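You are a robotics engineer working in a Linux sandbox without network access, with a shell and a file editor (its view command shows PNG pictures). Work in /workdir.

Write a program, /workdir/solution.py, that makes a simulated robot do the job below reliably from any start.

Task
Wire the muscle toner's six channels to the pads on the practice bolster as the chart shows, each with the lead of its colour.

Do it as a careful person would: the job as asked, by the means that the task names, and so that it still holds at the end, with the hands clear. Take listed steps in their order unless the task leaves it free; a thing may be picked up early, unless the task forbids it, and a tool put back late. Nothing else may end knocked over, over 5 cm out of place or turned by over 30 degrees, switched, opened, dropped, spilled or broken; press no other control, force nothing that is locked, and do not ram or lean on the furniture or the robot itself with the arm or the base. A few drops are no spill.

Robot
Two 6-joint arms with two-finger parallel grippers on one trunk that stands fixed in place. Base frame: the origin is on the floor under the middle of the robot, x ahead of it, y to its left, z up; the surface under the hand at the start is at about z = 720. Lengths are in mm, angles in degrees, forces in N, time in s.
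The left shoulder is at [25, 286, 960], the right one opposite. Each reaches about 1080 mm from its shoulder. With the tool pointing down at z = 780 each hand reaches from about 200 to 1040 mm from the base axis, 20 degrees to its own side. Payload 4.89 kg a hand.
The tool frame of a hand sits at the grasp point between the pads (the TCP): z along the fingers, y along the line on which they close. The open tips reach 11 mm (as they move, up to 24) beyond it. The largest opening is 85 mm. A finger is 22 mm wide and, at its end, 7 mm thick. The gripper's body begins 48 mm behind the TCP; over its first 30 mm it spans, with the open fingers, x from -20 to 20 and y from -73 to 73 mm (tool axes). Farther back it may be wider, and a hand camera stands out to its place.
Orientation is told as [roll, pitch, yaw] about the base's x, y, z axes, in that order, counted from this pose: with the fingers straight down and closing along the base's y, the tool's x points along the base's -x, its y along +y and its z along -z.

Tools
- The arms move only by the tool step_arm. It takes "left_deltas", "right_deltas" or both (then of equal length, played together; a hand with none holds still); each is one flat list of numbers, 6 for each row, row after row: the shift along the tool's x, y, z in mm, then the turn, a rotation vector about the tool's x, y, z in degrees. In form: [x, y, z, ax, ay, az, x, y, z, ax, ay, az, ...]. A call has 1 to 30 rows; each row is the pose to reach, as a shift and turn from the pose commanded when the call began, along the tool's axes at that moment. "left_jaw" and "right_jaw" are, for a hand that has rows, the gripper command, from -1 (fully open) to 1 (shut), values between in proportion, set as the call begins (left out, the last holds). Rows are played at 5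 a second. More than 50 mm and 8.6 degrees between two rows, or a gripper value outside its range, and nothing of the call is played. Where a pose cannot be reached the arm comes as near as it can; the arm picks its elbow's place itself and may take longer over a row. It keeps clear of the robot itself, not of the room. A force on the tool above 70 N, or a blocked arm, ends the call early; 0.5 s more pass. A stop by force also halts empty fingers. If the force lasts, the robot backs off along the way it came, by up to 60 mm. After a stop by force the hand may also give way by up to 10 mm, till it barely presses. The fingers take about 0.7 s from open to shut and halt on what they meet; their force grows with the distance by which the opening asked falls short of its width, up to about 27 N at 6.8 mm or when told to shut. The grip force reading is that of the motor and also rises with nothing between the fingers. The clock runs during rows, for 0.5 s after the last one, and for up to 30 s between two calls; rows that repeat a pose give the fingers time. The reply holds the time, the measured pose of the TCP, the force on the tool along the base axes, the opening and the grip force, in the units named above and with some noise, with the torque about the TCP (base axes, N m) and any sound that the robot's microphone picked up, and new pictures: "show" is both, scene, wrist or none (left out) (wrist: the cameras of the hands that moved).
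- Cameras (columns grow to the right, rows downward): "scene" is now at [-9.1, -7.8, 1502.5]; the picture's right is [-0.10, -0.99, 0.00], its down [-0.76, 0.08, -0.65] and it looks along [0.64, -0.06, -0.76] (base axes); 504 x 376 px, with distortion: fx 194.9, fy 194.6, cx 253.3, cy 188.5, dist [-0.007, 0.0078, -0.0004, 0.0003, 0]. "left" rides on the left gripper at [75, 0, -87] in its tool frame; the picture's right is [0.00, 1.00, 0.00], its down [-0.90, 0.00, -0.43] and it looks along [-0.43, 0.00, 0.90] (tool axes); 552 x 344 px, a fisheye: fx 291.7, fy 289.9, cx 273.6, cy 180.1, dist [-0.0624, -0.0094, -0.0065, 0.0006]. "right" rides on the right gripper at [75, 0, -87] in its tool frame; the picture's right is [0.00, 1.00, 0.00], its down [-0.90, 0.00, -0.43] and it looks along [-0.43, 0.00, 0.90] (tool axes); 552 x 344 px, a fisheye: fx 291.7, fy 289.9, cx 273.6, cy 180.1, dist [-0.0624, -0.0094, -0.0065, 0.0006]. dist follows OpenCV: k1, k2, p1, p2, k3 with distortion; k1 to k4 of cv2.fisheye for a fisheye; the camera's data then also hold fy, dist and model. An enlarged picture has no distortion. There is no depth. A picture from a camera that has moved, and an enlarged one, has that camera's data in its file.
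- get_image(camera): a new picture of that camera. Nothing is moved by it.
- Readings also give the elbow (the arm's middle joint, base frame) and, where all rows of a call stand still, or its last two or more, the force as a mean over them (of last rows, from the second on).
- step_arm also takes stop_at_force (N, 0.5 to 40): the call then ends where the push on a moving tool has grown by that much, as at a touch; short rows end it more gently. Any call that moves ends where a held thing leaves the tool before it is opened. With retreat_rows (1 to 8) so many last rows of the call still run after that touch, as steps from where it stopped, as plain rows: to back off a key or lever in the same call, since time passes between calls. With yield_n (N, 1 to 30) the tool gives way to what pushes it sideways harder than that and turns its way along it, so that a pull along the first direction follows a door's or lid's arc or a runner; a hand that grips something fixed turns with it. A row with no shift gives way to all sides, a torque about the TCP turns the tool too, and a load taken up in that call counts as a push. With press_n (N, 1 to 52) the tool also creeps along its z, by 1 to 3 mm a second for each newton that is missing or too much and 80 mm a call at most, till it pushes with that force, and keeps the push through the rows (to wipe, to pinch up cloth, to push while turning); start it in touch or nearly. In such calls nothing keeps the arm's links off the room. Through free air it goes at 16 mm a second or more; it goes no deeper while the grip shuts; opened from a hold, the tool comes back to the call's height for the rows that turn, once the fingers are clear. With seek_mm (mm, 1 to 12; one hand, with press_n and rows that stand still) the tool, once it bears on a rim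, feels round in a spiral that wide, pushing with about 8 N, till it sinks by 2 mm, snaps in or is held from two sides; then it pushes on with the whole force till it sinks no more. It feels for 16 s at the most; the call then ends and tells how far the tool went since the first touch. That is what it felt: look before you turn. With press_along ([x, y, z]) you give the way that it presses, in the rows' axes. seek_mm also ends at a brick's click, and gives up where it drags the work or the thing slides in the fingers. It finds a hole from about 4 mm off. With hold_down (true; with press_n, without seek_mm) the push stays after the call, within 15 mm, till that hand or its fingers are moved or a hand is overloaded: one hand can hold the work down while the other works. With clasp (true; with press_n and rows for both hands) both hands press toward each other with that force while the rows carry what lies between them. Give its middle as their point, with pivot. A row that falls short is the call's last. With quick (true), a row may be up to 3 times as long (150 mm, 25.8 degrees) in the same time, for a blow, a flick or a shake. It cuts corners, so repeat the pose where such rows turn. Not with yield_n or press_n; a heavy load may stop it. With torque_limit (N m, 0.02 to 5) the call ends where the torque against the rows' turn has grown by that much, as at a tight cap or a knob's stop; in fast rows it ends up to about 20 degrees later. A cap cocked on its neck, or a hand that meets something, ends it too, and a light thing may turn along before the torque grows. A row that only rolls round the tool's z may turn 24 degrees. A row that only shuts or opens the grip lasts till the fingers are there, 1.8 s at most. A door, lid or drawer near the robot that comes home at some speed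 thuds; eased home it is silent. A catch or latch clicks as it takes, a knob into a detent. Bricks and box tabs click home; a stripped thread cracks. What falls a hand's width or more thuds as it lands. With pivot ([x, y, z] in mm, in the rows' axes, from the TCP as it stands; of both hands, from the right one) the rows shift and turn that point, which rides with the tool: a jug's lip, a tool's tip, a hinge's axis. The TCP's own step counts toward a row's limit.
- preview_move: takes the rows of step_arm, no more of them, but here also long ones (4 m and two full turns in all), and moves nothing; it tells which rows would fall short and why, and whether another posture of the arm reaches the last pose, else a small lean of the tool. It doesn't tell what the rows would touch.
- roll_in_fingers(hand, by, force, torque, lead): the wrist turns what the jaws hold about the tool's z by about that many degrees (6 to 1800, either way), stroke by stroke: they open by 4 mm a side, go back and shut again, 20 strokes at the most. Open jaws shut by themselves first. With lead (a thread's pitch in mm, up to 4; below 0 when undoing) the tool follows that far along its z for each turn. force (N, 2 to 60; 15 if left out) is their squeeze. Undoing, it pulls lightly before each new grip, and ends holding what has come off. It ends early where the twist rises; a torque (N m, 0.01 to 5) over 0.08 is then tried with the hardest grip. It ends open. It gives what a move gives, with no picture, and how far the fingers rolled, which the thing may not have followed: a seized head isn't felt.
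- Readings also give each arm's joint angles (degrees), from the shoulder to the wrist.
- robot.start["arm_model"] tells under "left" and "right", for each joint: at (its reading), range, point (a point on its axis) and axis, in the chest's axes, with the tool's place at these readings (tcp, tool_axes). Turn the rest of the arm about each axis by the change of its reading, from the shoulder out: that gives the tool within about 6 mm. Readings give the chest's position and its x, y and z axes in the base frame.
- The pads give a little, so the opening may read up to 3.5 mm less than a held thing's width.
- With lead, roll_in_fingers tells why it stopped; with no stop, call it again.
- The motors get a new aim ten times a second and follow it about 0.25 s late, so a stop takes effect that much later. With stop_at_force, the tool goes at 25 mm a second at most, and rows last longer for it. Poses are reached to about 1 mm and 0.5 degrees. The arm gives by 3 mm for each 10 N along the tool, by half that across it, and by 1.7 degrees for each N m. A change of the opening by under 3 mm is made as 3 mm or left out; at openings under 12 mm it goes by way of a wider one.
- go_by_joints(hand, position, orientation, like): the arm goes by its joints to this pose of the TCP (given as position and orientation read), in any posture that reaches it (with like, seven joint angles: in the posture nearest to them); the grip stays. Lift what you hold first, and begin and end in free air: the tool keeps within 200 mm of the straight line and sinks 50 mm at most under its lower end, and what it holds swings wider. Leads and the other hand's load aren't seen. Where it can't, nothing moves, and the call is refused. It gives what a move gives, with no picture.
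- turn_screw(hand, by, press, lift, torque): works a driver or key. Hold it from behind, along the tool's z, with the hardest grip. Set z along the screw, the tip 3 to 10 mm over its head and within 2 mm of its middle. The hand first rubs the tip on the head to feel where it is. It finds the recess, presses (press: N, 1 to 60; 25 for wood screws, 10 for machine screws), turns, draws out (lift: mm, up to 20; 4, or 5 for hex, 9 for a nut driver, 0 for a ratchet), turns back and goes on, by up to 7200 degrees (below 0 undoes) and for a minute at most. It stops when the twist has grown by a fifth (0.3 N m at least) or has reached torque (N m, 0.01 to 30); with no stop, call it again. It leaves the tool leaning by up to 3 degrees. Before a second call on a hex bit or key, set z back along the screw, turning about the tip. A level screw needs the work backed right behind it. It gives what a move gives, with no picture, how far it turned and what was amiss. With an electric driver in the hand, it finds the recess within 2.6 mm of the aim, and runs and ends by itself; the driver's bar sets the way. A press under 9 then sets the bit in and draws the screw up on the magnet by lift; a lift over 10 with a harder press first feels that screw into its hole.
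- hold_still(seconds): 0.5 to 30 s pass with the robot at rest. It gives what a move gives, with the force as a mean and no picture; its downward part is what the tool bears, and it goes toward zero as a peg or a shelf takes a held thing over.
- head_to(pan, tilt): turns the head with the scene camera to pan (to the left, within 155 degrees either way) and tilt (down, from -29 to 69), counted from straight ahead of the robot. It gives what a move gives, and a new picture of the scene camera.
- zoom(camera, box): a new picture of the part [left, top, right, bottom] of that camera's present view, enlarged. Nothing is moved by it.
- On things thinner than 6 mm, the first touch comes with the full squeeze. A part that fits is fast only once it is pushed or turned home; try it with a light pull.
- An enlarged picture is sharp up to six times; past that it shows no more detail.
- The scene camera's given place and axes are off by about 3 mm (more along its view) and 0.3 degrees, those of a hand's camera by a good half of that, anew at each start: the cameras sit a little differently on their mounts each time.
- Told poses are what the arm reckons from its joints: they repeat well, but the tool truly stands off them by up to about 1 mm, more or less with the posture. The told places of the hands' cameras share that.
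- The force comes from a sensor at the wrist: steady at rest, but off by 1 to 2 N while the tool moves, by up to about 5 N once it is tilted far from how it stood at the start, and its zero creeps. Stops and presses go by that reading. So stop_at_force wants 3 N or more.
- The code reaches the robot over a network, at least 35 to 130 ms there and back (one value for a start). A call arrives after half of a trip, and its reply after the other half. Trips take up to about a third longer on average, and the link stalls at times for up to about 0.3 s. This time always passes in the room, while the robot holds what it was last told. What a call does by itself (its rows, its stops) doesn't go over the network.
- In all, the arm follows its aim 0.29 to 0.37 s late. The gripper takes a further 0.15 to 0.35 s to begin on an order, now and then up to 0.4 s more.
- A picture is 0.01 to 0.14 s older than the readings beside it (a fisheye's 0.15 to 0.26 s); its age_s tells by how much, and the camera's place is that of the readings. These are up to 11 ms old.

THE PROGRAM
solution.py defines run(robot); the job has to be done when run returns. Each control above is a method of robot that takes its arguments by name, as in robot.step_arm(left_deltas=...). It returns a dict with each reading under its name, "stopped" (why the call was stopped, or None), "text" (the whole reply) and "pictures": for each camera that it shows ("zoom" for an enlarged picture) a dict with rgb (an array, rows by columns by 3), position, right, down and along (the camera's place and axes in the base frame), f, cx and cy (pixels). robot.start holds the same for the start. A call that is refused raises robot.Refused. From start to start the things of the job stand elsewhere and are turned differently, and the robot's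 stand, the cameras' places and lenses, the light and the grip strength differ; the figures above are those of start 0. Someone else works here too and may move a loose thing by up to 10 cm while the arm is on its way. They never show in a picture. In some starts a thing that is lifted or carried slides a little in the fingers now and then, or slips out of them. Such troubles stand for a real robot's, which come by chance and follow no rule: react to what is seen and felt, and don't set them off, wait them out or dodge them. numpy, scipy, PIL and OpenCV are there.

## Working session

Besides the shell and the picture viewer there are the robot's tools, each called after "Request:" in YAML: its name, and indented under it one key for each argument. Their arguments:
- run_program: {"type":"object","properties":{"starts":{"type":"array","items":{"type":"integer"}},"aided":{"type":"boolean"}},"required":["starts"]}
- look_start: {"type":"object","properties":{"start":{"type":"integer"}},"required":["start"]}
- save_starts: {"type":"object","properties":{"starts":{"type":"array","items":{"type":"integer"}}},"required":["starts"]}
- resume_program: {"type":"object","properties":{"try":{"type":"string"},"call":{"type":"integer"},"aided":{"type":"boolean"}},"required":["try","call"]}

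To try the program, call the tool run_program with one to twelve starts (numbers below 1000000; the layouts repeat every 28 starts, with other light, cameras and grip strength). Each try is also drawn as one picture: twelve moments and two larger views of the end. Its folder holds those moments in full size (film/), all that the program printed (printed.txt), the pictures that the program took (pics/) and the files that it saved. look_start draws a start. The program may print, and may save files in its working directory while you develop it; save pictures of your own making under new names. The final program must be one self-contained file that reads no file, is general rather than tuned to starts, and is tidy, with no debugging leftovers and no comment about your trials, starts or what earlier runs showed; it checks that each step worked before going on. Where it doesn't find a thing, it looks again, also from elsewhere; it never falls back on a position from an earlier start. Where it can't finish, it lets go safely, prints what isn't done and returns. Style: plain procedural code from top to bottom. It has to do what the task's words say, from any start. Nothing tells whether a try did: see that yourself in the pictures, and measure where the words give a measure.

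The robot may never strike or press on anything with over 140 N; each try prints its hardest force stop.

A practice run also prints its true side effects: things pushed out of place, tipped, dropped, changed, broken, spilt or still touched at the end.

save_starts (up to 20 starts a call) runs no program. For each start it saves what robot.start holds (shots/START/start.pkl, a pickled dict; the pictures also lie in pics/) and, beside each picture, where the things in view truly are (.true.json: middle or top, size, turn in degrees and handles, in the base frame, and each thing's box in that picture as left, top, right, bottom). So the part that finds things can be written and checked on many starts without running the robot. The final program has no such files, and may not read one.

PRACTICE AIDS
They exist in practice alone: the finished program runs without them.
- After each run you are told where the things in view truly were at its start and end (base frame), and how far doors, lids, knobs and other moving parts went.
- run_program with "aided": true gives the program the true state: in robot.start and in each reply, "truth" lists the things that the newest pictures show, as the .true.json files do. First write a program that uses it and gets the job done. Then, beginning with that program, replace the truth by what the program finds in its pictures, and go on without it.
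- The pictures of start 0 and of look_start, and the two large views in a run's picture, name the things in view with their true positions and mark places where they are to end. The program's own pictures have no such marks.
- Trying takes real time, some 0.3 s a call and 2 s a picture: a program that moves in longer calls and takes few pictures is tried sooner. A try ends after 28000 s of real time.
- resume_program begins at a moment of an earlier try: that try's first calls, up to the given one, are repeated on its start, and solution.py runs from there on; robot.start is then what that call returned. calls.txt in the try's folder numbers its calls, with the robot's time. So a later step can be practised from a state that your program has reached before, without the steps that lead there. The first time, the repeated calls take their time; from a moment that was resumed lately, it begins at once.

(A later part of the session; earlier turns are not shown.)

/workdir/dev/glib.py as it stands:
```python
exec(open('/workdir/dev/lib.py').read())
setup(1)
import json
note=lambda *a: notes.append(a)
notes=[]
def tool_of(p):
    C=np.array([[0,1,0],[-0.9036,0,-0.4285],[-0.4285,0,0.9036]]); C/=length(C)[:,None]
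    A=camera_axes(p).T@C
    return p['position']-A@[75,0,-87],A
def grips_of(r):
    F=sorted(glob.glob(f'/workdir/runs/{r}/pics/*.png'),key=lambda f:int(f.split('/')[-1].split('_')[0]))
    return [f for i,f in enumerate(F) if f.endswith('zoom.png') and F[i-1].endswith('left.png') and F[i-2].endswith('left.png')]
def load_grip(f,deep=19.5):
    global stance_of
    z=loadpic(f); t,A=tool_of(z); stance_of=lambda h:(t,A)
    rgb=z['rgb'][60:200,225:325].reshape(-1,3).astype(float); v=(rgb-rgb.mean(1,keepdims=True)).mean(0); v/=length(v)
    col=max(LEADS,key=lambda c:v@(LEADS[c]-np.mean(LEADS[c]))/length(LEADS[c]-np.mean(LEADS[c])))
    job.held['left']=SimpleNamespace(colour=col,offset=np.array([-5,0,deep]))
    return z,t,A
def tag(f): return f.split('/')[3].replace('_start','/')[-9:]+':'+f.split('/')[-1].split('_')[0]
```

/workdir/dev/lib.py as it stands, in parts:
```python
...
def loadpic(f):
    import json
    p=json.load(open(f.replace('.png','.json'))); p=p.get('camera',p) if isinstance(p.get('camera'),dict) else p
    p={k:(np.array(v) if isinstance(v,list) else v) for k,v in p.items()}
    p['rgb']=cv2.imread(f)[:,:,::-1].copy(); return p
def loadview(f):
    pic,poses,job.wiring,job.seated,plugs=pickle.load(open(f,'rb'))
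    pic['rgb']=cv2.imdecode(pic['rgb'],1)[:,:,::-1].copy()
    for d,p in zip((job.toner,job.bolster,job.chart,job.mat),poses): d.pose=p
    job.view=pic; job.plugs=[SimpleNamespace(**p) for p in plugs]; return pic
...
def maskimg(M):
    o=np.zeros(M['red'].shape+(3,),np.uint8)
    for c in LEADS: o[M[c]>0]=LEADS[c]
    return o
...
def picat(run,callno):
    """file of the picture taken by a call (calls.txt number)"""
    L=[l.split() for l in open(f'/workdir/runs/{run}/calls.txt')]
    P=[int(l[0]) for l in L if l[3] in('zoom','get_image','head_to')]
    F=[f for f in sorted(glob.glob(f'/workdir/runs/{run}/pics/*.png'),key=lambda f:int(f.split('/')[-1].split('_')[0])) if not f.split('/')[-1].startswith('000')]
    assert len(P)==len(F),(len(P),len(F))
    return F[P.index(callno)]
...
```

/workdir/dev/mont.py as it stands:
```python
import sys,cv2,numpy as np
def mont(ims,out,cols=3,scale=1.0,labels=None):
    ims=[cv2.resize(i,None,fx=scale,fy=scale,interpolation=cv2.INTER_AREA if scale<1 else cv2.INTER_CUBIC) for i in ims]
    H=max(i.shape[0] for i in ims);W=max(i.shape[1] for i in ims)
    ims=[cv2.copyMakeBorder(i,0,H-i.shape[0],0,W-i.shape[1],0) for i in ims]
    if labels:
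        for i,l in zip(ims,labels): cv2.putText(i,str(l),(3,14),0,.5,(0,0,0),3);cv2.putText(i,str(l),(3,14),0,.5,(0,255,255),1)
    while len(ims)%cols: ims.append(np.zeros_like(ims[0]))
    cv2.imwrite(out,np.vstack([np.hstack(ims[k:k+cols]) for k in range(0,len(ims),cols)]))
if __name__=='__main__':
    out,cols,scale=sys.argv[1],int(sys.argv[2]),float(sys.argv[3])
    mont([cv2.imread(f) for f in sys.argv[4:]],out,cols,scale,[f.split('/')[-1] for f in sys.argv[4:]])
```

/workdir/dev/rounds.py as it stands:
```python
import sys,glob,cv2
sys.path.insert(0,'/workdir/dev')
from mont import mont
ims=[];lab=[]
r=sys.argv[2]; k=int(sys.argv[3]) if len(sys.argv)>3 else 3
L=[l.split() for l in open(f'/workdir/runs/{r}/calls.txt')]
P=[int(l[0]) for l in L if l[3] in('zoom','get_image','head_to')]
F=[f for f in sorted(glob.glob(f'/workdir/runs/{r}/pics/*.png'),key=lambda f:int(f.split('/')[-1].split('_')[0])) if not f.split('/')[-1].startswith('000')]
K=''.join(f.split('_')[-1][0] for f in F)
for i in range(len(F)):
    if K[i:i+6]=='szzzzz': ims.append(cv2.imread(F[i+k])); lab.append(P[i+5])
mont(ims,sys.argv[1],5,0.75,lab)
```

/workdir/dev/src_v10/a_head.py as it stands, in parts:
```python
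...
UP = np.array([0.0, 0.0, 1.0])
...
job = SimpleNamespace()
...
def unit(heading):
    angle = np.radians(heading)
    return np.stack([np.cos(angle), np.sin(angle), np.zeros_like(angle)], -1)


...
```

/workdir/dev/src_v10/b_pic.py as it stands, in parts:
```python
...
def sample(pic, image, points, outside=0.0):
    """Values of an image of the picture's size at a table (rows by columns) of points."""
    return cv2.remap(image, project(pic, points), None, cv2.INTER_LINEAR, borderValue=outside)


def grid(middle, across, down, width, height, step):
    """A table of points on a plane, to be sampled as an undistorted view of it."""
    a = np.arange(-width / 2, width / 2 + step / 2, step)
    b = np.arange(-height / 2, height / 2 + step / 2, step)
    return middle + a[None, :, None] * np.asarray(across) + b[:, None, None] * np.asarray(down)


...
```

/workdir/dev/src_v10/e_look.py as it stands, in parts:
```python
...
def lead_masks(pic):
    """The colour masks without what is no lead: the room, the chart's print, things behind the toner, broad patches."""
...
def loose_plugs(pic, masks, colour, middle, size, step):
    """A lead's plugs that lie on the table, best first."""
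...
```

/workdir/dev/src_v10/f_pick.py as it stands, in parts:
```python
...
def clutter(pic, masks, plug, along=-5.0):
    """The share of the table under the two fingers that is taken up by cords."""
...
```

View /workdir/v/b.png

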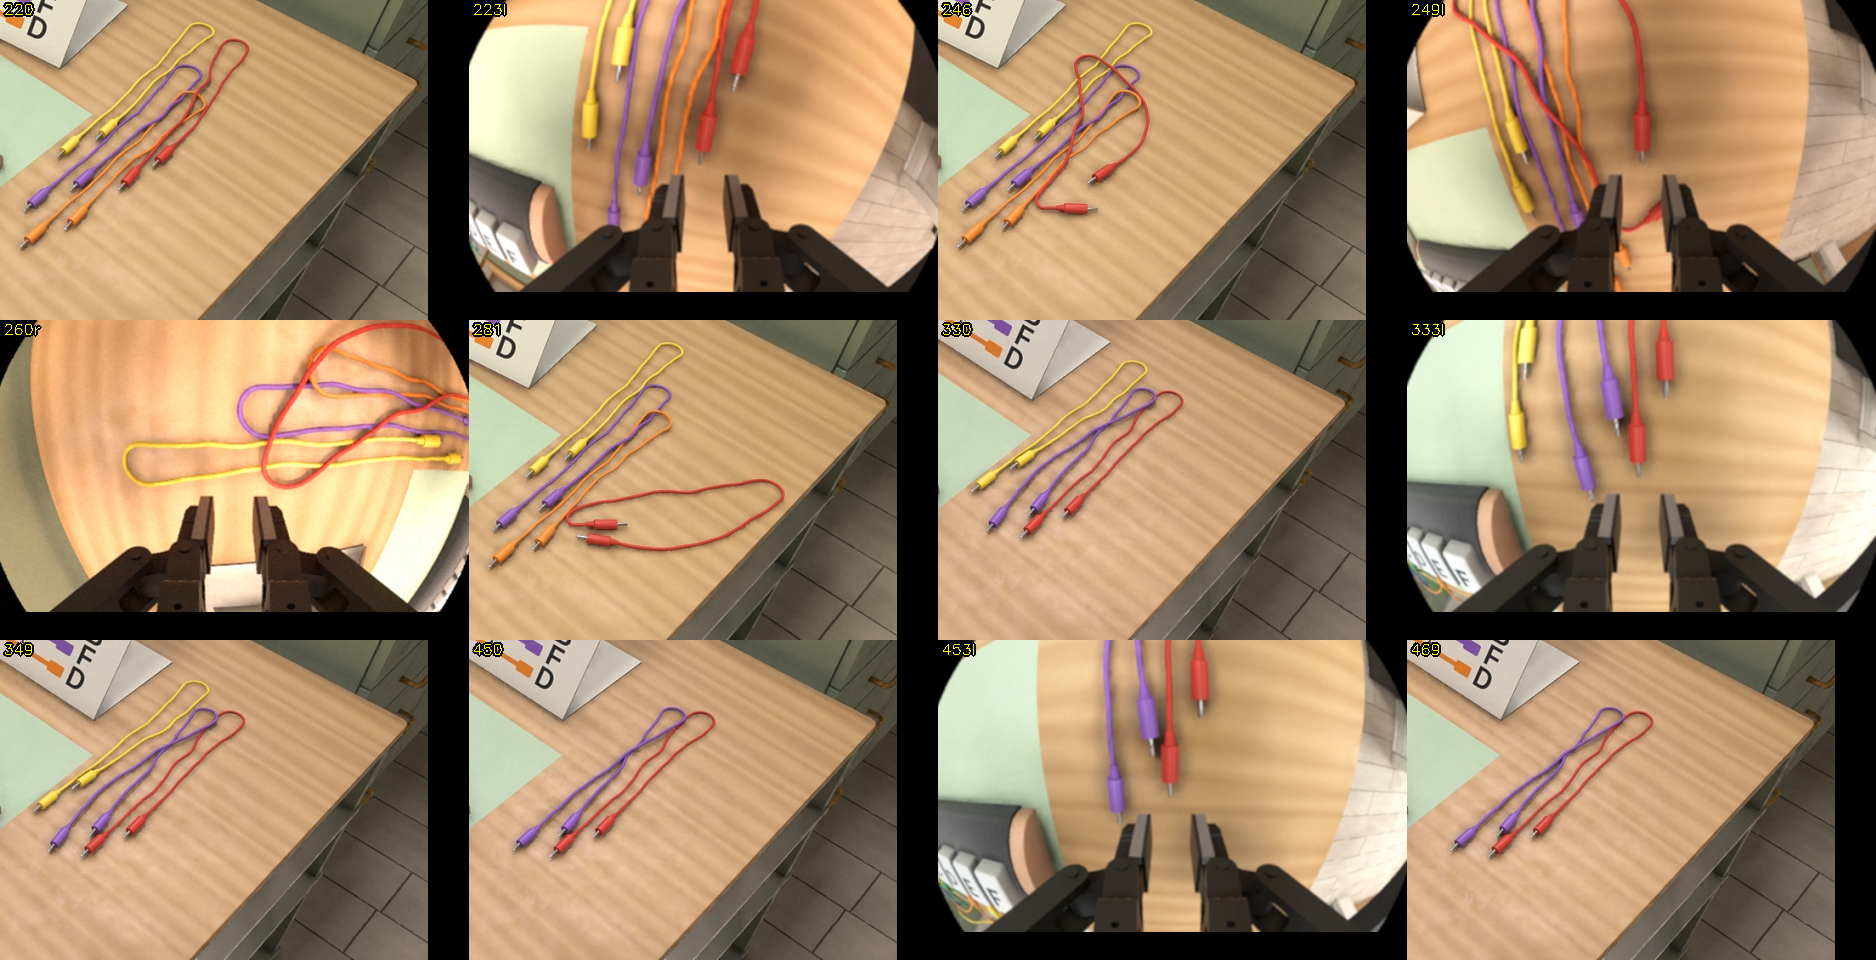

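```bash
cd /workdir; cat /tmp/r1.txt /tmp/r2.txt; ls runs/076_start629487/view* runs/076_start77319/view* | wc -l; cat > dev/t_c.py <<'E'
exec(open('/workdir/dev/glib.py').read())
import os,time
ims=[]
R='076_start629487'
loadview(sorted(glob.glob(f'/workdir/runs/{R}/view_*.pkl'))[0]); job.seated=set()
for c in (333,453):
    p=loadpic(picat(R,c)); t,A=tool_of(p); M=lead_masks(p)
    mid=t*(1,1,0)+726*UP+15*A[:,0]
    P=loose_plugs(p,M,'red',mid,300,0.7)
    print(c,mid.round(),[(q.place.round(1).tolist(),q.heading,round(float(q.score),2),[round(float(clutter(p,M,q,a)),3) for a in(-11,-8,-5,-2,1)]) for q in P])
    G=grid(mid,(0,-1,0),(-1,0,0),160,160,0.4); im=sample(p,p['rgb'],G)[:,:,::-1].copy(); mm=sample(p,maskimg(M),G)[:,:,::-1].copy()
    px=lambda w:(int((80-(w-mid)[1])/0.4),int((80-(w-mid)[0])/0.4))
    for q in P: cv2.arrowedLine(im,px(q.place),px(q.place+14*unit(q.heading)),(255,255,0),1)
    ims+=[im,mm]
mont(ims,'/workdir/v/a.png',4,1)
E
python dev/t_c.py; python dev/rounds.py v/e1.png 076_start47659 5
```

```text
24
333 [ 578. -123.  726.] [([611.7, -179.6, 726.0], np.float64(140.0), 0.91, [0.0, 0.0, 0.0, 0.0, 0.0]), ([580.2, -122.9, 726.0], np.float64(140.0), 0.9, [0.094, 0.034, 0.0, 0.0, 0.0])]
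453 [ 578. -121.  726.] [([611.2, -179.4, 726.0], np.float64(140.0), 0.91, [0.0, 0.0, 0.0, 0.0, 0.0]), ([580.4, -122.0, 726.0], np.float64(136.0), 0.9, [0.106, 0.046, 0.0, 0.0, 0.0])]
```

View /workdir/v/a.png

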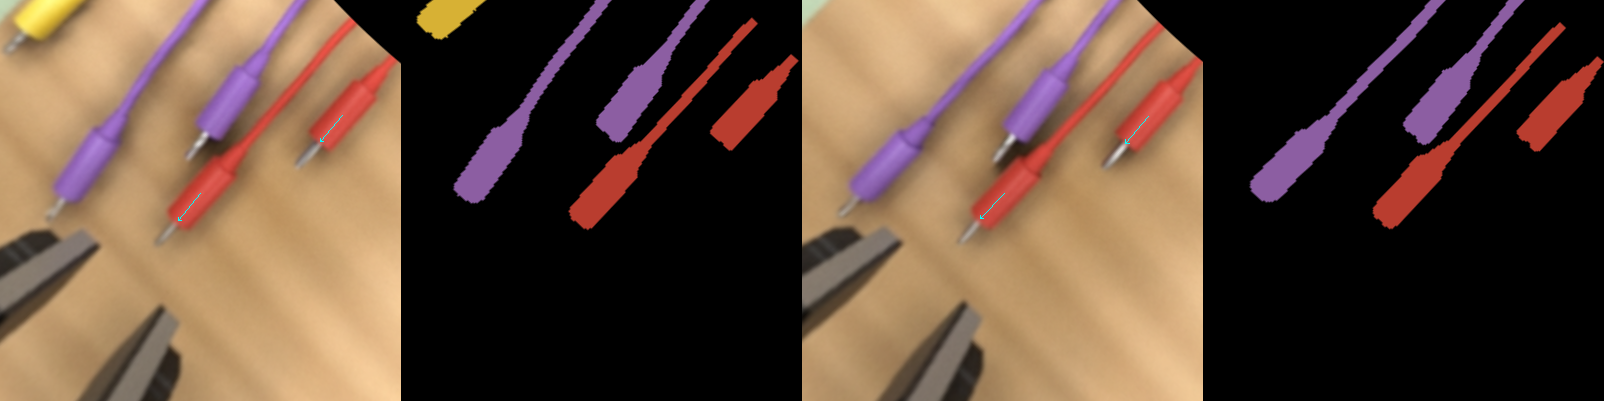

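View /workdir/v/e1.png

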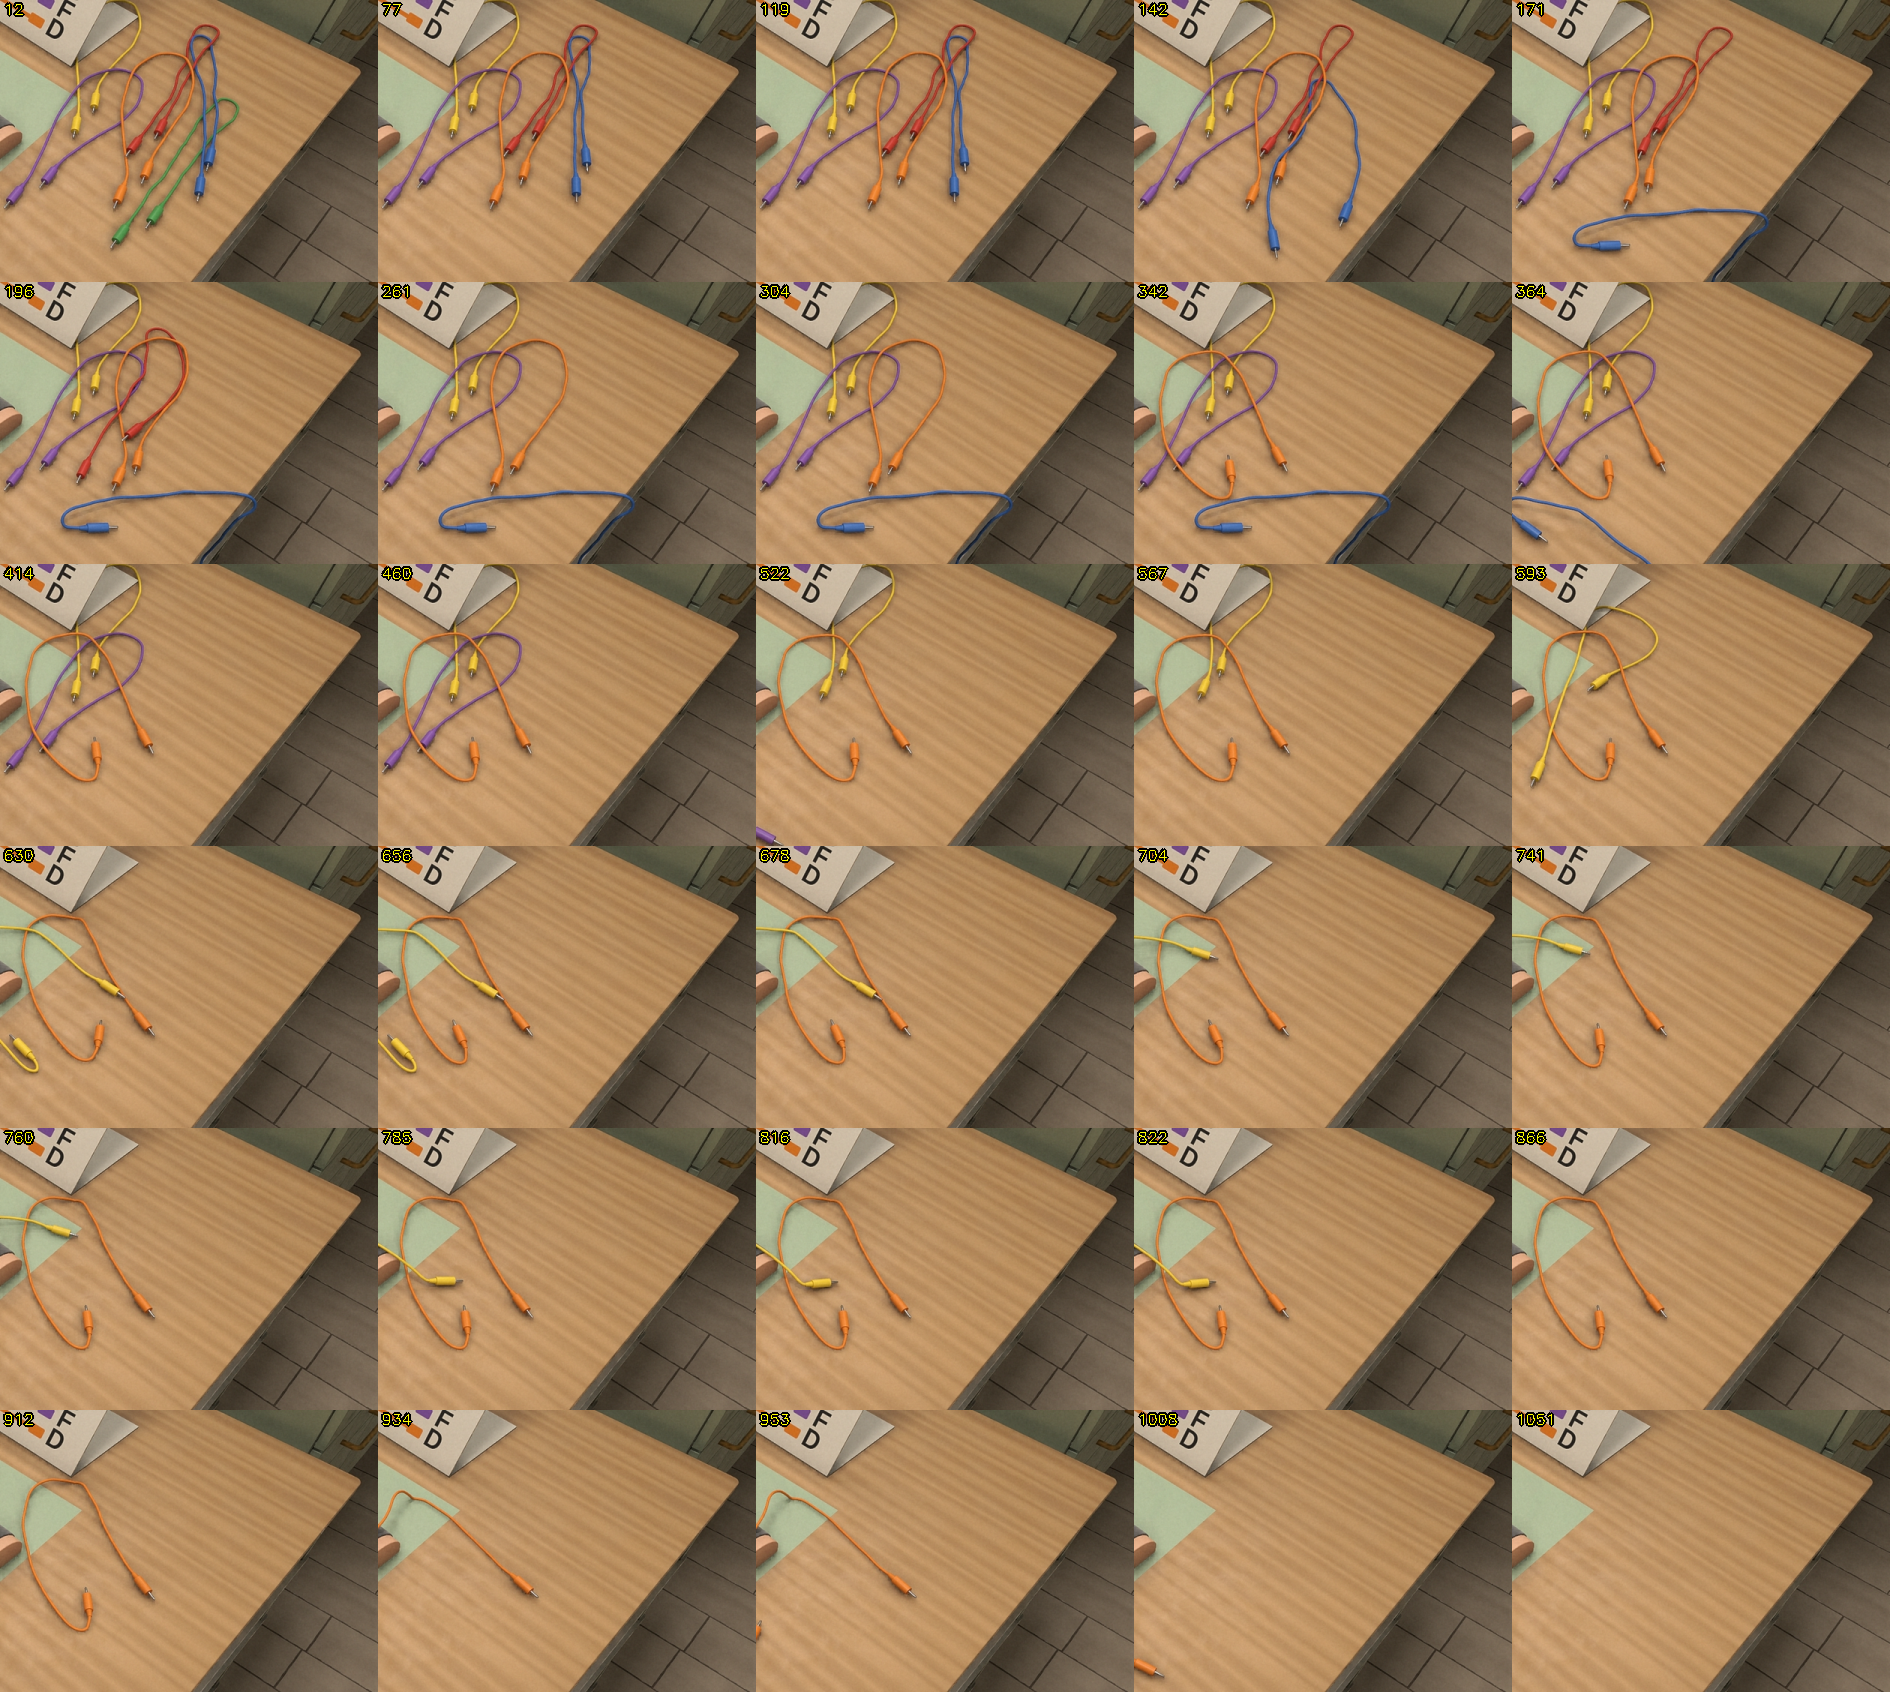

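```bash
cd /workdir; ls dev/src; wc -l dev/src/*; cat dev/src/h_run.py
```

```text
a_head.py
b_pic.py
c_find.py
d_arm.py
e_look.py
f_pick.py
g_plug.py
h_run.py
   85 dev/src/a_head.py
  111 dev/src/b_pic.py
  209 dev/src/c_find.py
  170 dev/src/d_arm.py
  202 dev/src/e_look.py
  250 dev/src/f_pick.py
  306 dev/src/g_plug.py
  219 dev/src/h_run.py
 1552 total
# ---------------------------------------------------------------- the job

def lies_in_front(colour, width):
    """Whether a stretch of a lead lies in a strip of this width before the bolster, where the next leads are laid."""
    lane = to_base(job.bolster.pose, grid(np.array([-85, 0, 0]), (0, 1, 0), (1, 0, 0), width, 150, 2.0))
    return sample(job.view, core_of(job.masks[colour]), lane).sum() > 50


def can_reach(plug):
    return plug is not None and any(can_take(hand, plug) for hand in HANDS)


def difficulty(plug):
    if not can_reach(plug):
        return 15
    awkward = not can_take("left", plug) or grasp_stance(plug)[1][2, 2] > -0.99
    return 30 * clutter(job.view, job.masks, plug) + 3 * awkward + to_device(job.mat, plug.place)[0] / 100 - 4 * plug.score


def tangle(colour, shared):
    """How likely a lead is to drag others along; nil if it lies on top.

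    What lies across a hoisted lead is tipped over to that lead's side, so of two woven leads the one
    nearer to the table's edge has to wait. An end that is not seen may hang over that edge.
    """
    cuts, (second, first) = len(pieces(colour)) - 1, sorted(shared.values())[-2:]
    if cuts == 0 or first < 40:
        return 0
    ends = [TABLE_RIGHT - to_device(job.mat, plug.place)[1] for plug in job.plugs if plug.colour == colour]
    inside = min(ends) if len(ends) == 2 else 0
    return 3 + min(cuts, 4) + min(second / 100, 10) + min(first / 500, 1) * max(170 - inside, 0) / 12


def hindrance(colour, waiting):
    """How much a lead, once wired, is in the way of those that are still waiting.

    The leads of the first sockets end just before the last pads, and those of the last sockets run across the first pads.
    """
    socket, pad = job.wiring[colour]
    return sum(5 * max(pad - job.wiring[other][0] - 2, 0) + 2 * max(socket - job.wiring[other][1] - 3, 0)
               for other in waiting if other != colour)


def cost_of(colour, waiting, shared):
    """A loose lead right before the bolster comes first, then a half-wired one, then one along the front or just moved."""
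    if seated_in(colour):
        return hindrance(colour, filter(seated_in, waiting)) + 4 * job.failures[colour] - 65
    if lies_in_front(colour, 300):
        return 5 * job.failures[colour] - 85
    sooner = colour == job.moved or lies_in_front(colour, 760)
    return tangle(colour, shared) + hindrance(colour, waiting) + (8 - 4 * sooner) * job.failures[colour] - 20 * sooner


def next_lead():
    """The colour to work on next and its best plug, if one is seen; None if nothing is left to try."""
    waiting = [colour for colour in LEADS if len(seated_in(colour)) < 2 and job.failures[colour] < ATTEMPTS]
    shared = overlaps()
    costs = {colour: cost_of(colour, waiting, shared[colour]) for colour in waiting}
    for p in job.plugs:  #D
        if p.colour in costs: note("  plug", p.colour, to_device(job.bolster, p.place)[:2].round(), p.heading, "score", p.score, "clutter", clutter(job.view, job.masks, p), "pieces", len(pieces(p.colour)), "take", [can_take(h, p) for h in HANDS], "cost", costs[p.colour], difficulty(p))  #D
    choices = [(colour, plug) for colour in waiting for plug in [p for p in job.plugs if p.colour == colour] or [None]]
    return min(choices, key=lambda choice: costs[choice[0]] + difficulty(choice[1]), default=None)


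def lay_out(colour):
    """Trail the held lead up to the toner, until its other plug comes to lie between the bolster and the table's edge."""
    lane, middle = 72, to_base(job.bolster.pose, (-40, 170, 0))
    by_the_pads = to_base(job.bolster.pose, grid(np.array([20, 130, 0]), (0, 1, 0), (1, 0, 0), 200, 160, 2.0))
    for change in (25, 15, 10, 0):
        trail(colour, lane)
        approach(job.toner)
        carry("left", before(job.toner, 25, 35), step=15, rest=8, stop_at_force=2 * SNAG)
        pic = enlarged("scene", picture("scene"), box_round(middle, 260))
        masks = lead_masks(pic)
        tails = loose_plugs(pic, masks, colour, middle, 500, 1.2)[:1]
        note("TAIL", colour, *[np.r_[to_device(job.bolster, t.place)[:2], room_to_edge(t.place), room_round(t.place), 10 * t.score].round() for t in tails], sample(pic, core_of(masks[colour]), by_the_pads).sum())  #D
        if not change or any(room_round(tail.place) > 33 and room_to_edge(tail.place) > 18 for tail in tails):
            return
        lane += change if sample(pic, core_of(masks[colour]), by_the_pads).sum() > 20 else -change
        carry("left", before(job.toner, 70, 90), rest=0)


def connect(plug, caught):
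    """Plug in one end of a lead, the toner's first.

    A plug that only the right hand reaches, or that comes up with another cord, is just moved to a better place.
    A loose lead is laid out first, unless it seems to be caught among the wired ones.
    """
    hand, colour = "left" if can_take("left", plug) else "right", plug.colour
    device = job.bolster if (colour, "toner") in job.seated else job.toner
    if not pick(hand, plug) or hand == "right":
        put_down(hand, clear_spot(plug.place + 100 * unit(plug.heading), colour), job.held[hand].heading)
        return
    if seated_in(colour) or caught:
        lifted = plug_place("left") + 100 * UP + 20 * unit(heading_of(seat(job.toner, colour) - plug.place))
        carry("left", holding("left", lifted, plug.heading), rest=0, stop_at_force=SNAG)
        carry("left", before(device, 70, 90), rest=0, stop_at_force=SNAG)
    else:
        pin_neighbour()
        shot("pin")  #D
        hoist()
        lay_out(colour)
        job.laid = colour
    plug_in(device)


def work_on(colour, plug):
    """Bring a lead one step further by its plug.

    Where that is hidden, hemmed in or keeps failing, the lead is laid out anew or moved by its cord.
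    A loose lead that has just been laid out is known to be free, whatever has failed since.
    """
    plug = plug or search(colour)
    hitches = 0 if job.laid == colour and not seated_in(colour) else job.failures[colour]
    job.laid = None
    if can_reach(plug) and hitches % 3 < 2:
        connect(plug, hitches % 2 and lies_in_front(colour, 300))
    elif (colour, "toner") in job.seated and hitches % 4 < 3:
        unplug(colour)
        lay_out(colour)
        plug_in(job.toner)
    else:
        draw_out(colour, plug)


def lay_aside(hand):
    """Put a held plug down so that its cord stays stretched out on the table."""
    colour = job.held[hand].colour
    park(*(other for other in HANDS if not job.held[other]))
    if seated_in(colour):
        put_down(hand, clear_spot(to_base(job.bolster.pose, (-80, 230, 0)), colour), job.bolster.pose[2] - 90)
    else:
        put_down(hand, clear_spot(plug_place(hand), colour), job.toner.pose[2] + 90)


def back_out():
    """After a step has failed, take the hands off the devices and lay down what is held."""
    if job.held["left"] and room_round(plug_place("left")) < 50:
        shift("left", 30 * unit(heading_of(stance_of("left")[1][:, 0])), rows=3, rest=0, stop_at_force=2 * SNAG)
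        shift("left", 70 * UP, rows=3, rest=0, stop_at_force=SNAG)
    if not job.held["right"] and stance_of("right")[1][2, 2] > -0.7 and stance_of("right")[0][2] < TABLE + 160:
        lift_off("right")
    for hand in HANDS:
        try:
            if job.held[hand]:
                lay_aside(hand)
        except (Trouble, job.robot.Refused):
            if job.held[hand]:
                drop = plug_place(hand)[2] - TABLE - 10
                shift(hand, -drop * UP, rows=int(abs(drop) / 25) + 1, rest=0, stop_at_force=4)
        if job.held[hand] or opening(hand) < 9 or stance_of(hand)[0][2] < TABLE + 100:
            let_go(hand)


def begin(robot):
    job.robot, job.now = robot, robot.start
    job.arms = {hand: arm_model(hand) for hand in HANDS}
    job.toner, job.bolster, job.chart, job.mat = toner_model(), bolster_model(), chart_model(), mat_model()
    job.held, job.failures = dict.fromkeys(HANDS), dict.fromkeys(LEADS, 0)
    job.wiring, job.seated, job.moved, job.laid, job.snapped = None, set(), None, None, False


def bring_toner_within_reach():
    """Draw the toner toward the right hand, by a little only, if that hand could not hold it where it stands."""
    places = []
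    for _ in range(3):
        axes = tool_axes(job.toner.pose[2], 10 * unit(job.toner.pose[2]))
        travel({"left": (to_base(job.toner.pose, (-50, 20, 135)), axes)}, jaws={"left": 12}, rest=2)
        if refit(job.toner):
            places.append(job.toner.pose[:2])
            by = min(toner_out_of_reach() + 4, 34 - length(places[-1] - places[0]))
            note("DRAW", toner_out_of_reach(), by)  #D
            if by < 5:
                return
            draw_toner(by)


def attempt(step, *arguments):
    """Take a step, and back out of it if it fails; tells whether it has worked."""
    try:
        step(*arguments)
        return True
    except (Trouble, job.robot.Refused) as trouble:
        note("TROUBLE", step.__name__, str(trouble))  #D
        print(f"Setback: {trouble}.")
        picture("scene")  #D
        back_out()
        return False


def wire_up():
    """Work lead by lead. A round that seats no plug counts against its lead, until that has had its attempts."""
    park(*HANDS)
    survey()
    if not job.seated and not holding_down(job.toner, 126, -20):
        attempt(bring_toner_within_reach)
        park("left")
    look_over_table()
    while choice := next_lead():
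        if len(job.seated) >= 2 * NLEADS: break  #D
        (colour, plug), seated = choice, len(job.seated)
        job.moved = colour if attempt(work_on, colour, plug) else None
        park(*HANDS)
        look_over_table()
        job.failures[colour] += len(job.seated) <= seated


def report():
    missing = [f"the {colour} lead is not in the {name}" for colour in LEADS for name in ("toner", "bolster")
               if (colour, name) not in job.seated]
    print(f"Not done: {'; '.join(missing)}." if missing else "All six channels are wired as the chart shows.")


def run(robot):
    begin(robot)
    for _ in range(3):
        if attempt(wire_up):
            break
    report()
```

```bash
cd /workdir; cat dev/src/f_pick.py
```

```text
# ---------------------------------------------------------------- picking up and carrying plugs

def grasp_stance(plug, along=-5.0):
    """The stance in which the fingertips stand on the table on either side of a plug, leant away from a near device."""
    tips = plug.place + along * unit(plug.heading) - RADIUS * UP
    leant = [tool_axes(plug.heading, lean * unit(plug.heading)) for lean in (0, 15, -15)]
    return max(((tips - FINGERTIP * axes[:, 2], axes) for axes in leant), key=lambda stance: min(hand_room(*stance), 0))


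def outlook(thing, ahead=15.0):
    """The stance from which a hand's camera looks down on a plug or a stretch of cord."""
    position, axes = grasp_stance(thing, ahead)
    return position + 65 * UP, axes


def hand_room(position, axes):
    return (room_round(position + HAND_SHAPE[:, :3] @ axes.T) - HAND_SHAPE[:, 3]).min()


def can_take(hand, plug):
    position, axes = grasp_stance(plug)
    return (min(hand_room(position, axes), hand_room(*outlook(plug))) > 0
            and reaches(hand, position, axes, 15) and reaches(hand, position + 70 * UP, axes, 10))


def clutter(pic, masks, plug, along=-5.0):
    """The share of the table under the two fingers that is taken up by cords."""
    leads = sum(masks.values())
    middle = plug.place + along * unit(plug.heading) - 3 * UP
    prints = [grid(middle + side * 13 * unit(plug.heading + 90), unit(plug.heading), unit(plug.heading + 90), 24, 7, 1.0)
              for side in (-1, 1)]
    return sample(pic, leads, np.vstack(prints)).mean()


def look_from_above(hand, over, axes):
    """Bring the hand down to an outlook; returns its camera's picture and the leads' masks in that."""
    if length((stance_of(hand)[0] - over)[:2]) > 80 and reaches(hand, over + 50 * UP, axes, 5):
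        travel({hand: (over + 50 * UP, axes)}, rest=0, jaws={hand: 21})
    travel({hand: (over, axes)}, rest=2, jaws={hand: 21})
    pic = picture(hand)
    return pic, lead_masks(pic)


def look_closely(hand, plug):
    """Find a plug again with the hand's camera; also tells where along it to grip."""
    for _ in range(4):
        pic, masks = look_from_above(hand, *outlook(plug))
        plugs = loose_plugs(pic, masks, plug.colour, plug.place, 300, 0.7)
        note("close", plug.colour, *[np.r_[p.place[:2], p.heading, p.score * 10] for p in plugs])  #D
        if not plugs:
            break
        seen = max(plugs, key=lambda other: other.score - length(other.place - plug.place) / 120)
        if length(seen.place - plug.place) < 35 and abs(wrap(seen.heading - plug.heading)) < 30:
            note("clutter", [100 * clutter(pic, masks, seen, along) for along in (-11, -8, -5, -2, 1)])  #D
            return seen, min((-5, -2, -8, 1, -11), key=lambda along: clutter(pic, masks, seen, along) + abs(along + 5) / 400)
        plug = seen
        if not can_take(hand, plug):
            break
    raise Trouble(f"the {plug.colour} plug is not where it was")


def search(colour):
    """Look for a plug that the head's camera has missed, with the left hand's camera from several places."""
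    for spot in ((110, -120), (110, 180), (330, 150), (250, 430)):
        position, axes = to_base(job.mat.pose, (*spot, 240)), tool_axes(job.mat.pose[2])
        if reaches("left", position, axes) and hand_room(position, axes) > 30:
            travel({"left": (position, axes)}, rest=2)
            pic = picture("left")
            plugs = loose_plugs(pic, lead_masks(pic), colour, position, 500, 1.0)
            note("SEARCH", colour, *[np.r_[p.place[:2], p.heading, p.score * 10] for p in plugs])  #D
            if plugs:
                return plugs[0]
    return None


def pinch(hand, thing, along, thickness):
    """Take a plug or a cord as deep between the fingers as the table and the cords on it allow."""
    low, axes = grasp_stance(thing, along)
    touch = min(3.5 + 2 * job.failures[thing.colour], 9)
    travel({hand: (low + 20 * UP, axes)}, step=25, stop_at_force=10)
    move({hand: (low + 5.5 * UP, axes)}, step=5, rest=0, stop_at_force=touch)
    set_jaws(hand, 16)
    shift(hand, (low[2] - 6 - stance_of(hand)[0][2]) * UP, rows=4, rest=0, stop_at_force=touch)
    raised = stance_of(hand)[0][2] - low[2]
    shift(hand, 1.5 * UP, rest=0)
    set_jaws(hand, 0)
    position, axes = stance_of(hand)
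    lying = thing.place + max(np.clip(raised, -2, 2), raised - 2) * UP
    offset = axes.T @ (lying - position) * (1, 0, 1)
    note("PICK", hand, thing.colour, "along", along, "raised", raised, "width", opening(hand), "offset", offset)  #D
    if opening(hand) < thickness:
        raise Trouble(f"the {thing.colour} lead did not come between the fingers")
    job.held[hand] = SimpleNamespace(colour=thing.colour, heading=thing.heading, offset=offset, thickness=thickness)
    carry(hand, (position + 30 * UP, axes), step=15, rest=0, stop_at_force=SNAG)


def pick(hand, plug):
    """Take a plug by its barrel; False if the grip has caught a cord as well."""
    pinch(hand, *look_closely(hand, plug), 10)
    return opening(hand) < 13.5


def carry(hand, stance, step=35.0, **options):
    """Move a hand that holds a lead, and make sure that it still holds it; if it is stopped, go back a little."""
    start = stance_of(hand)[0]
    free = move({hand: stance}, step=step, **options)
    if not free:
        back = start - stance_of(hand)[0]
        shift(hand, back * 20 / max(length(back), 20), rows=2, rest=3)
    check_grip(hand)
    if not free or length(stance_of(hand)[0] - stance[0]) > 15:
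        raise Trouble(f"the {hand} hand was held up on its way")


def check_grip(hand):
    grip = job.held[hand]
    if opening(hand) < 0.8 * grip.thickness:
        job.held[hand] = None
        raise Trouble(f"the {grip.colour} lead has slipped out of the fingers")


def plug_place(hand):
    position, axes = stance_of(hand)
    return position + axes @ job.held[hand].offset


def holding(hand, place, heading, toward=None, tilt=0.0):
    """The stance that puts the held plug at a place, the fingers leant toward a heading as far as the reach demands."""
    if toward is None:
        toward = heading_of(place - job.arms[hand].point[0])
    for lean in range(0, 81, 5):
        axes = tool_axes(heading, lean * unit(toward - 90)) @ Rotation.from_euler("y", -tilt, degrees=True).as_matrix()
        if reaches(hand, place - axes @ job.held[hand].offset, axes):
            return place - axes @ job.held[hand].offset, axes
    raise Trouble(f"the {hand} hand cannot reach a place")


def put_down(hand, spot, heading):
    """Lay the held plug on the table at a spot and leave it there."""
    here = plug_place(hand)
    height = 45 + 90 * (room_round(np.linspace(here, spot + 45 * UP, 30)).min() < 60)
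    if here[2] < TABLE + height - 20:
        shift(hand, (TABLE + height - here[2]) * UP, rows=5, rest=0, stop_at_force=SNAG)
    carry(hand, holding(hand, spot + height * UP, heading), rest=0, stop_at_force=SNAG)
    carry(hand, holding(hand, spot + 22 * UP, heading))
    shift(hand, -20 * UP, rows=4, rest=0, stop_at_force=3.5)
    let_go(hand)


def let_go(hand):
    set_jaws(hand, 24)
    job.held[hand] = None
    shift(hand, -85 * stance_of(hand)[1][:, 2], rows=4, rest=0)


def pin_spot(pic, masks, other, middle, size):
    """Where a fingertip bears on another lead's cord alone, outside the held lead's loop; None if there is no such place."""
    points = grid(np.r_[middle[:2], TABLE + 3], (1, 0, 0), (0, 1, 0), size + 200, size + 200, 1.5)
    tops = {name: sample(pic, core_of(mask), points) for name, mask in masks.items()}
    off = distance_from((tops[other] > 0.9) & (cv2.blur(tops[other], (17, 17)) > 0.09), 1.5)
    clear = distance_from(loop_of(tops[job.held["left"].colour] > 0.3, 100, 1.5), 1.5)
    level = distance_from(cv2.blur(sum(tops.values()), (7, 7)) > 0.7, 1.5)
    away = length((points - plug_place("left"))[..., :2])
    fit = ((off < 6.5) & (clear > 13) & (level > 10) & (away > 170)
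           & (length(points - middle) < size / 2) & (room_to_edge(points) > 5))
    worth = away + 10 * np.minimum(clear, 24) + 6 * np.minimum(level, 20) - 25 * off
    for place in points[fit][np.argsort(-worth[fit])][::9]:
        spot = SimpleNamespace(place=place + 3 * UP, heading=job.mat.pose[2] + 90)
        stances = (place + FINGERTIP * UP, tool_axes(spot.heading)), outlook(spot, 40)
        if all(hand_room(*stance) > 12 and reaches("right", *stance, 12) for stance in stances):
            return spot
    return None


def pin_neighbour():
    """Keep the lead that is most entangled with the held one on the table, with the right fingertips on its cord."""
    shared = overlaps()[job.held["left"].colour]
    other = max(shared, key=shared.get)
    aim = shared[other] > 40 and pin_spot(job.view, job.masks, other, plug_place("left"), 1100)
    note("PIN", other, *[f"{k}:{v}" for k, v in shared.items() if v], to_device(job.bolster, aim.place) if aim else None)  #D
    if aim:
        position, axes = stance_of("left")
        if position[1] < CLEAR_OF_RIGHT_ARM:
            carry("left", (np.array([position[0], CLEAR_OF_RIGHT_ARM, position[2] + 20]), axes), rest=0, stop_at_force=SNAG)
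        pic, masks = look_from_above("right", *outlook(aim, 40))
        spot = pin_spot(pic, masks, other, aim.place, 110)
        note("PIN at", (spot.place - aim.place) if spot else None)  #D
        if spot and not hold_down((spot.place + (FINGERTIP - 3) * UP, tool_axes(spot.heading)), PINNING_FORCE, 0):
            shift("right", -3 * UP)


def hoist():
    """Draw the held lead up clear of the others, well inside the table's edge and wide of the right elbow."""
    heading = job.held["left"].heading
    here = plug_place("left") * (1, 1, 0) + TABLE * UP
    here += max(to_device(job.mat, here)[1] - TABLE_RIGHT + 150, 0) * unit(job.mat.pose[2] + 90)
    away = (here - job.now["right_elbow"] - (0, 135, 0)) * (1, 1, 0)
    here += max(255 / length(away) - 1, 0) * away
    for height, turned in ((120, heading), (450, heading), (LEAD_LENGTH + 10, job.toner.pose[2] + 90)):
        carry("left", holding("left", here + height * UP, turned), rest=0, stop_at_force=SNAG)
        shot(height)  #D


def trail(colour, lane):
    """Lower the hoisted lead onto a lane that far before the bolster, drawing it out toward its socket in the toner."""
    heading = job.toner.pose[2] + 90
    socket = max((seat(job.toner, colour, back) for back in range(70, 140, 10)), key=lambda place: min(room_round(place), 83))
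    far = to_device(job.bolster, socket - (LEAD_LENGTH + 30) * unit(heading))[1]
    spot = clear_spot(to_base(job.bolster.pose, (-lane, min(far, 370), 0)), colour)
    note("lay", colour, "spot", to_device(job.bolster, spot))  #D
    along = unit(heading_of(socket - spot))
    carry("left", holding("left", spot + 50 * along + (LEAD_LENGTH - 10) * UP, heading), stop_at_force=SNAG)
    shot("over")  #D
    park("right")
    carry("left", holding("left", spot + 60 * along + (LEAD_LENGTH - 42) * UP, heading), step=1.5, rest=0)
    carry("left", holding("left", spot + 200 * along + (LEAD_LENGTH - 100) * UP, heading), step=15, rest=0)
    carry("left", holding("left", socket + 90 * UP, heading), step=30, rest=0)


def shot(tag): pass  #D
def draw_out(colour, plug):
    """Pinch a lead's cord near an end whose plug cannot be taken or seen, and lift that end over to a clear spot."""
    anchors = [seat(device, colour) for device in seated_in(colour)]
    holds = [hold for hold in find_cord(job.view, job.masks, colour, to_base(job.mat.pose, (300, 60, 0)), 1300)
             if can_take("left", hold) and room_round(hold.place) > 45 and room_to_edge(hold.place) > 10
             and (plug is None or length(hold.place - plug.place) < 220)]
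    if not holds:
        raise Trouble(f"the {colour} lead is not seen where it can be taken")
    holds.sort(key=lambda hold: abs(length(hold.place - plug.place) - 80) if plug
               else -sum(length(hold.place - anchor) for anchor in anchors))
    aim = holds[job.failures[colour] // 2 % min(len(holds), 3)]
    holds = [hold for hold in find_cord(*look_from_above("left", *outlook(aim)), colour, aim.place, 150)
             if abs(np.cos(np.radians(hold.heading - aim.heading))) > 0.75 and can_take("left", hold)]
    if not holds:
        raise Trouble(f"the {colour} cord is not where it was")
    hold = min(holds, key=lambda hold: length(hold.place - aim.place))
    hold.heading = aim.heading + wrap(2 * (hold.heading - aim.heading)) / 2
    pinch("left", hold, 0, 0.8)
    end = min(length(hold.place - plug.place) + 20, 200) if plug else 200
    tether = max([LEAD_LENGTH - 150 - 1.5 * end] + [length(hold.place - anchor) for anchor in anchors])
    spot = clear_spot(to_base(job.bolster.pose, (-80, 230, 0)), colour, tether)
    ways = unit(heading_of(seat(job.toner, colour) - spot) + np.array([0, 30, -30, 60, -60, 90, -90]))
    goal = max(spot + 0.7 * end * ways, key=lambda place: min(room_round(place), room_to_edge(place) + 30, 50))
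    note("DRAWOUT", colour, "end", end, "tether", tether, "hold", to_device(job.bolster, hold.place), "spot", to_device(job.bolster, spot))  #D
    aloft = max(end + 30, 120) * UP
    for place in (hold.place + 40 * ways[0] + aloft, spot + 0.2 * (goal - spot) + aloft, goal + 55 * UP):
        carry("left", holding("left", place, hold.heading), rest=0, stop_at_force=SNAG - 2)
    let_go("left")
```

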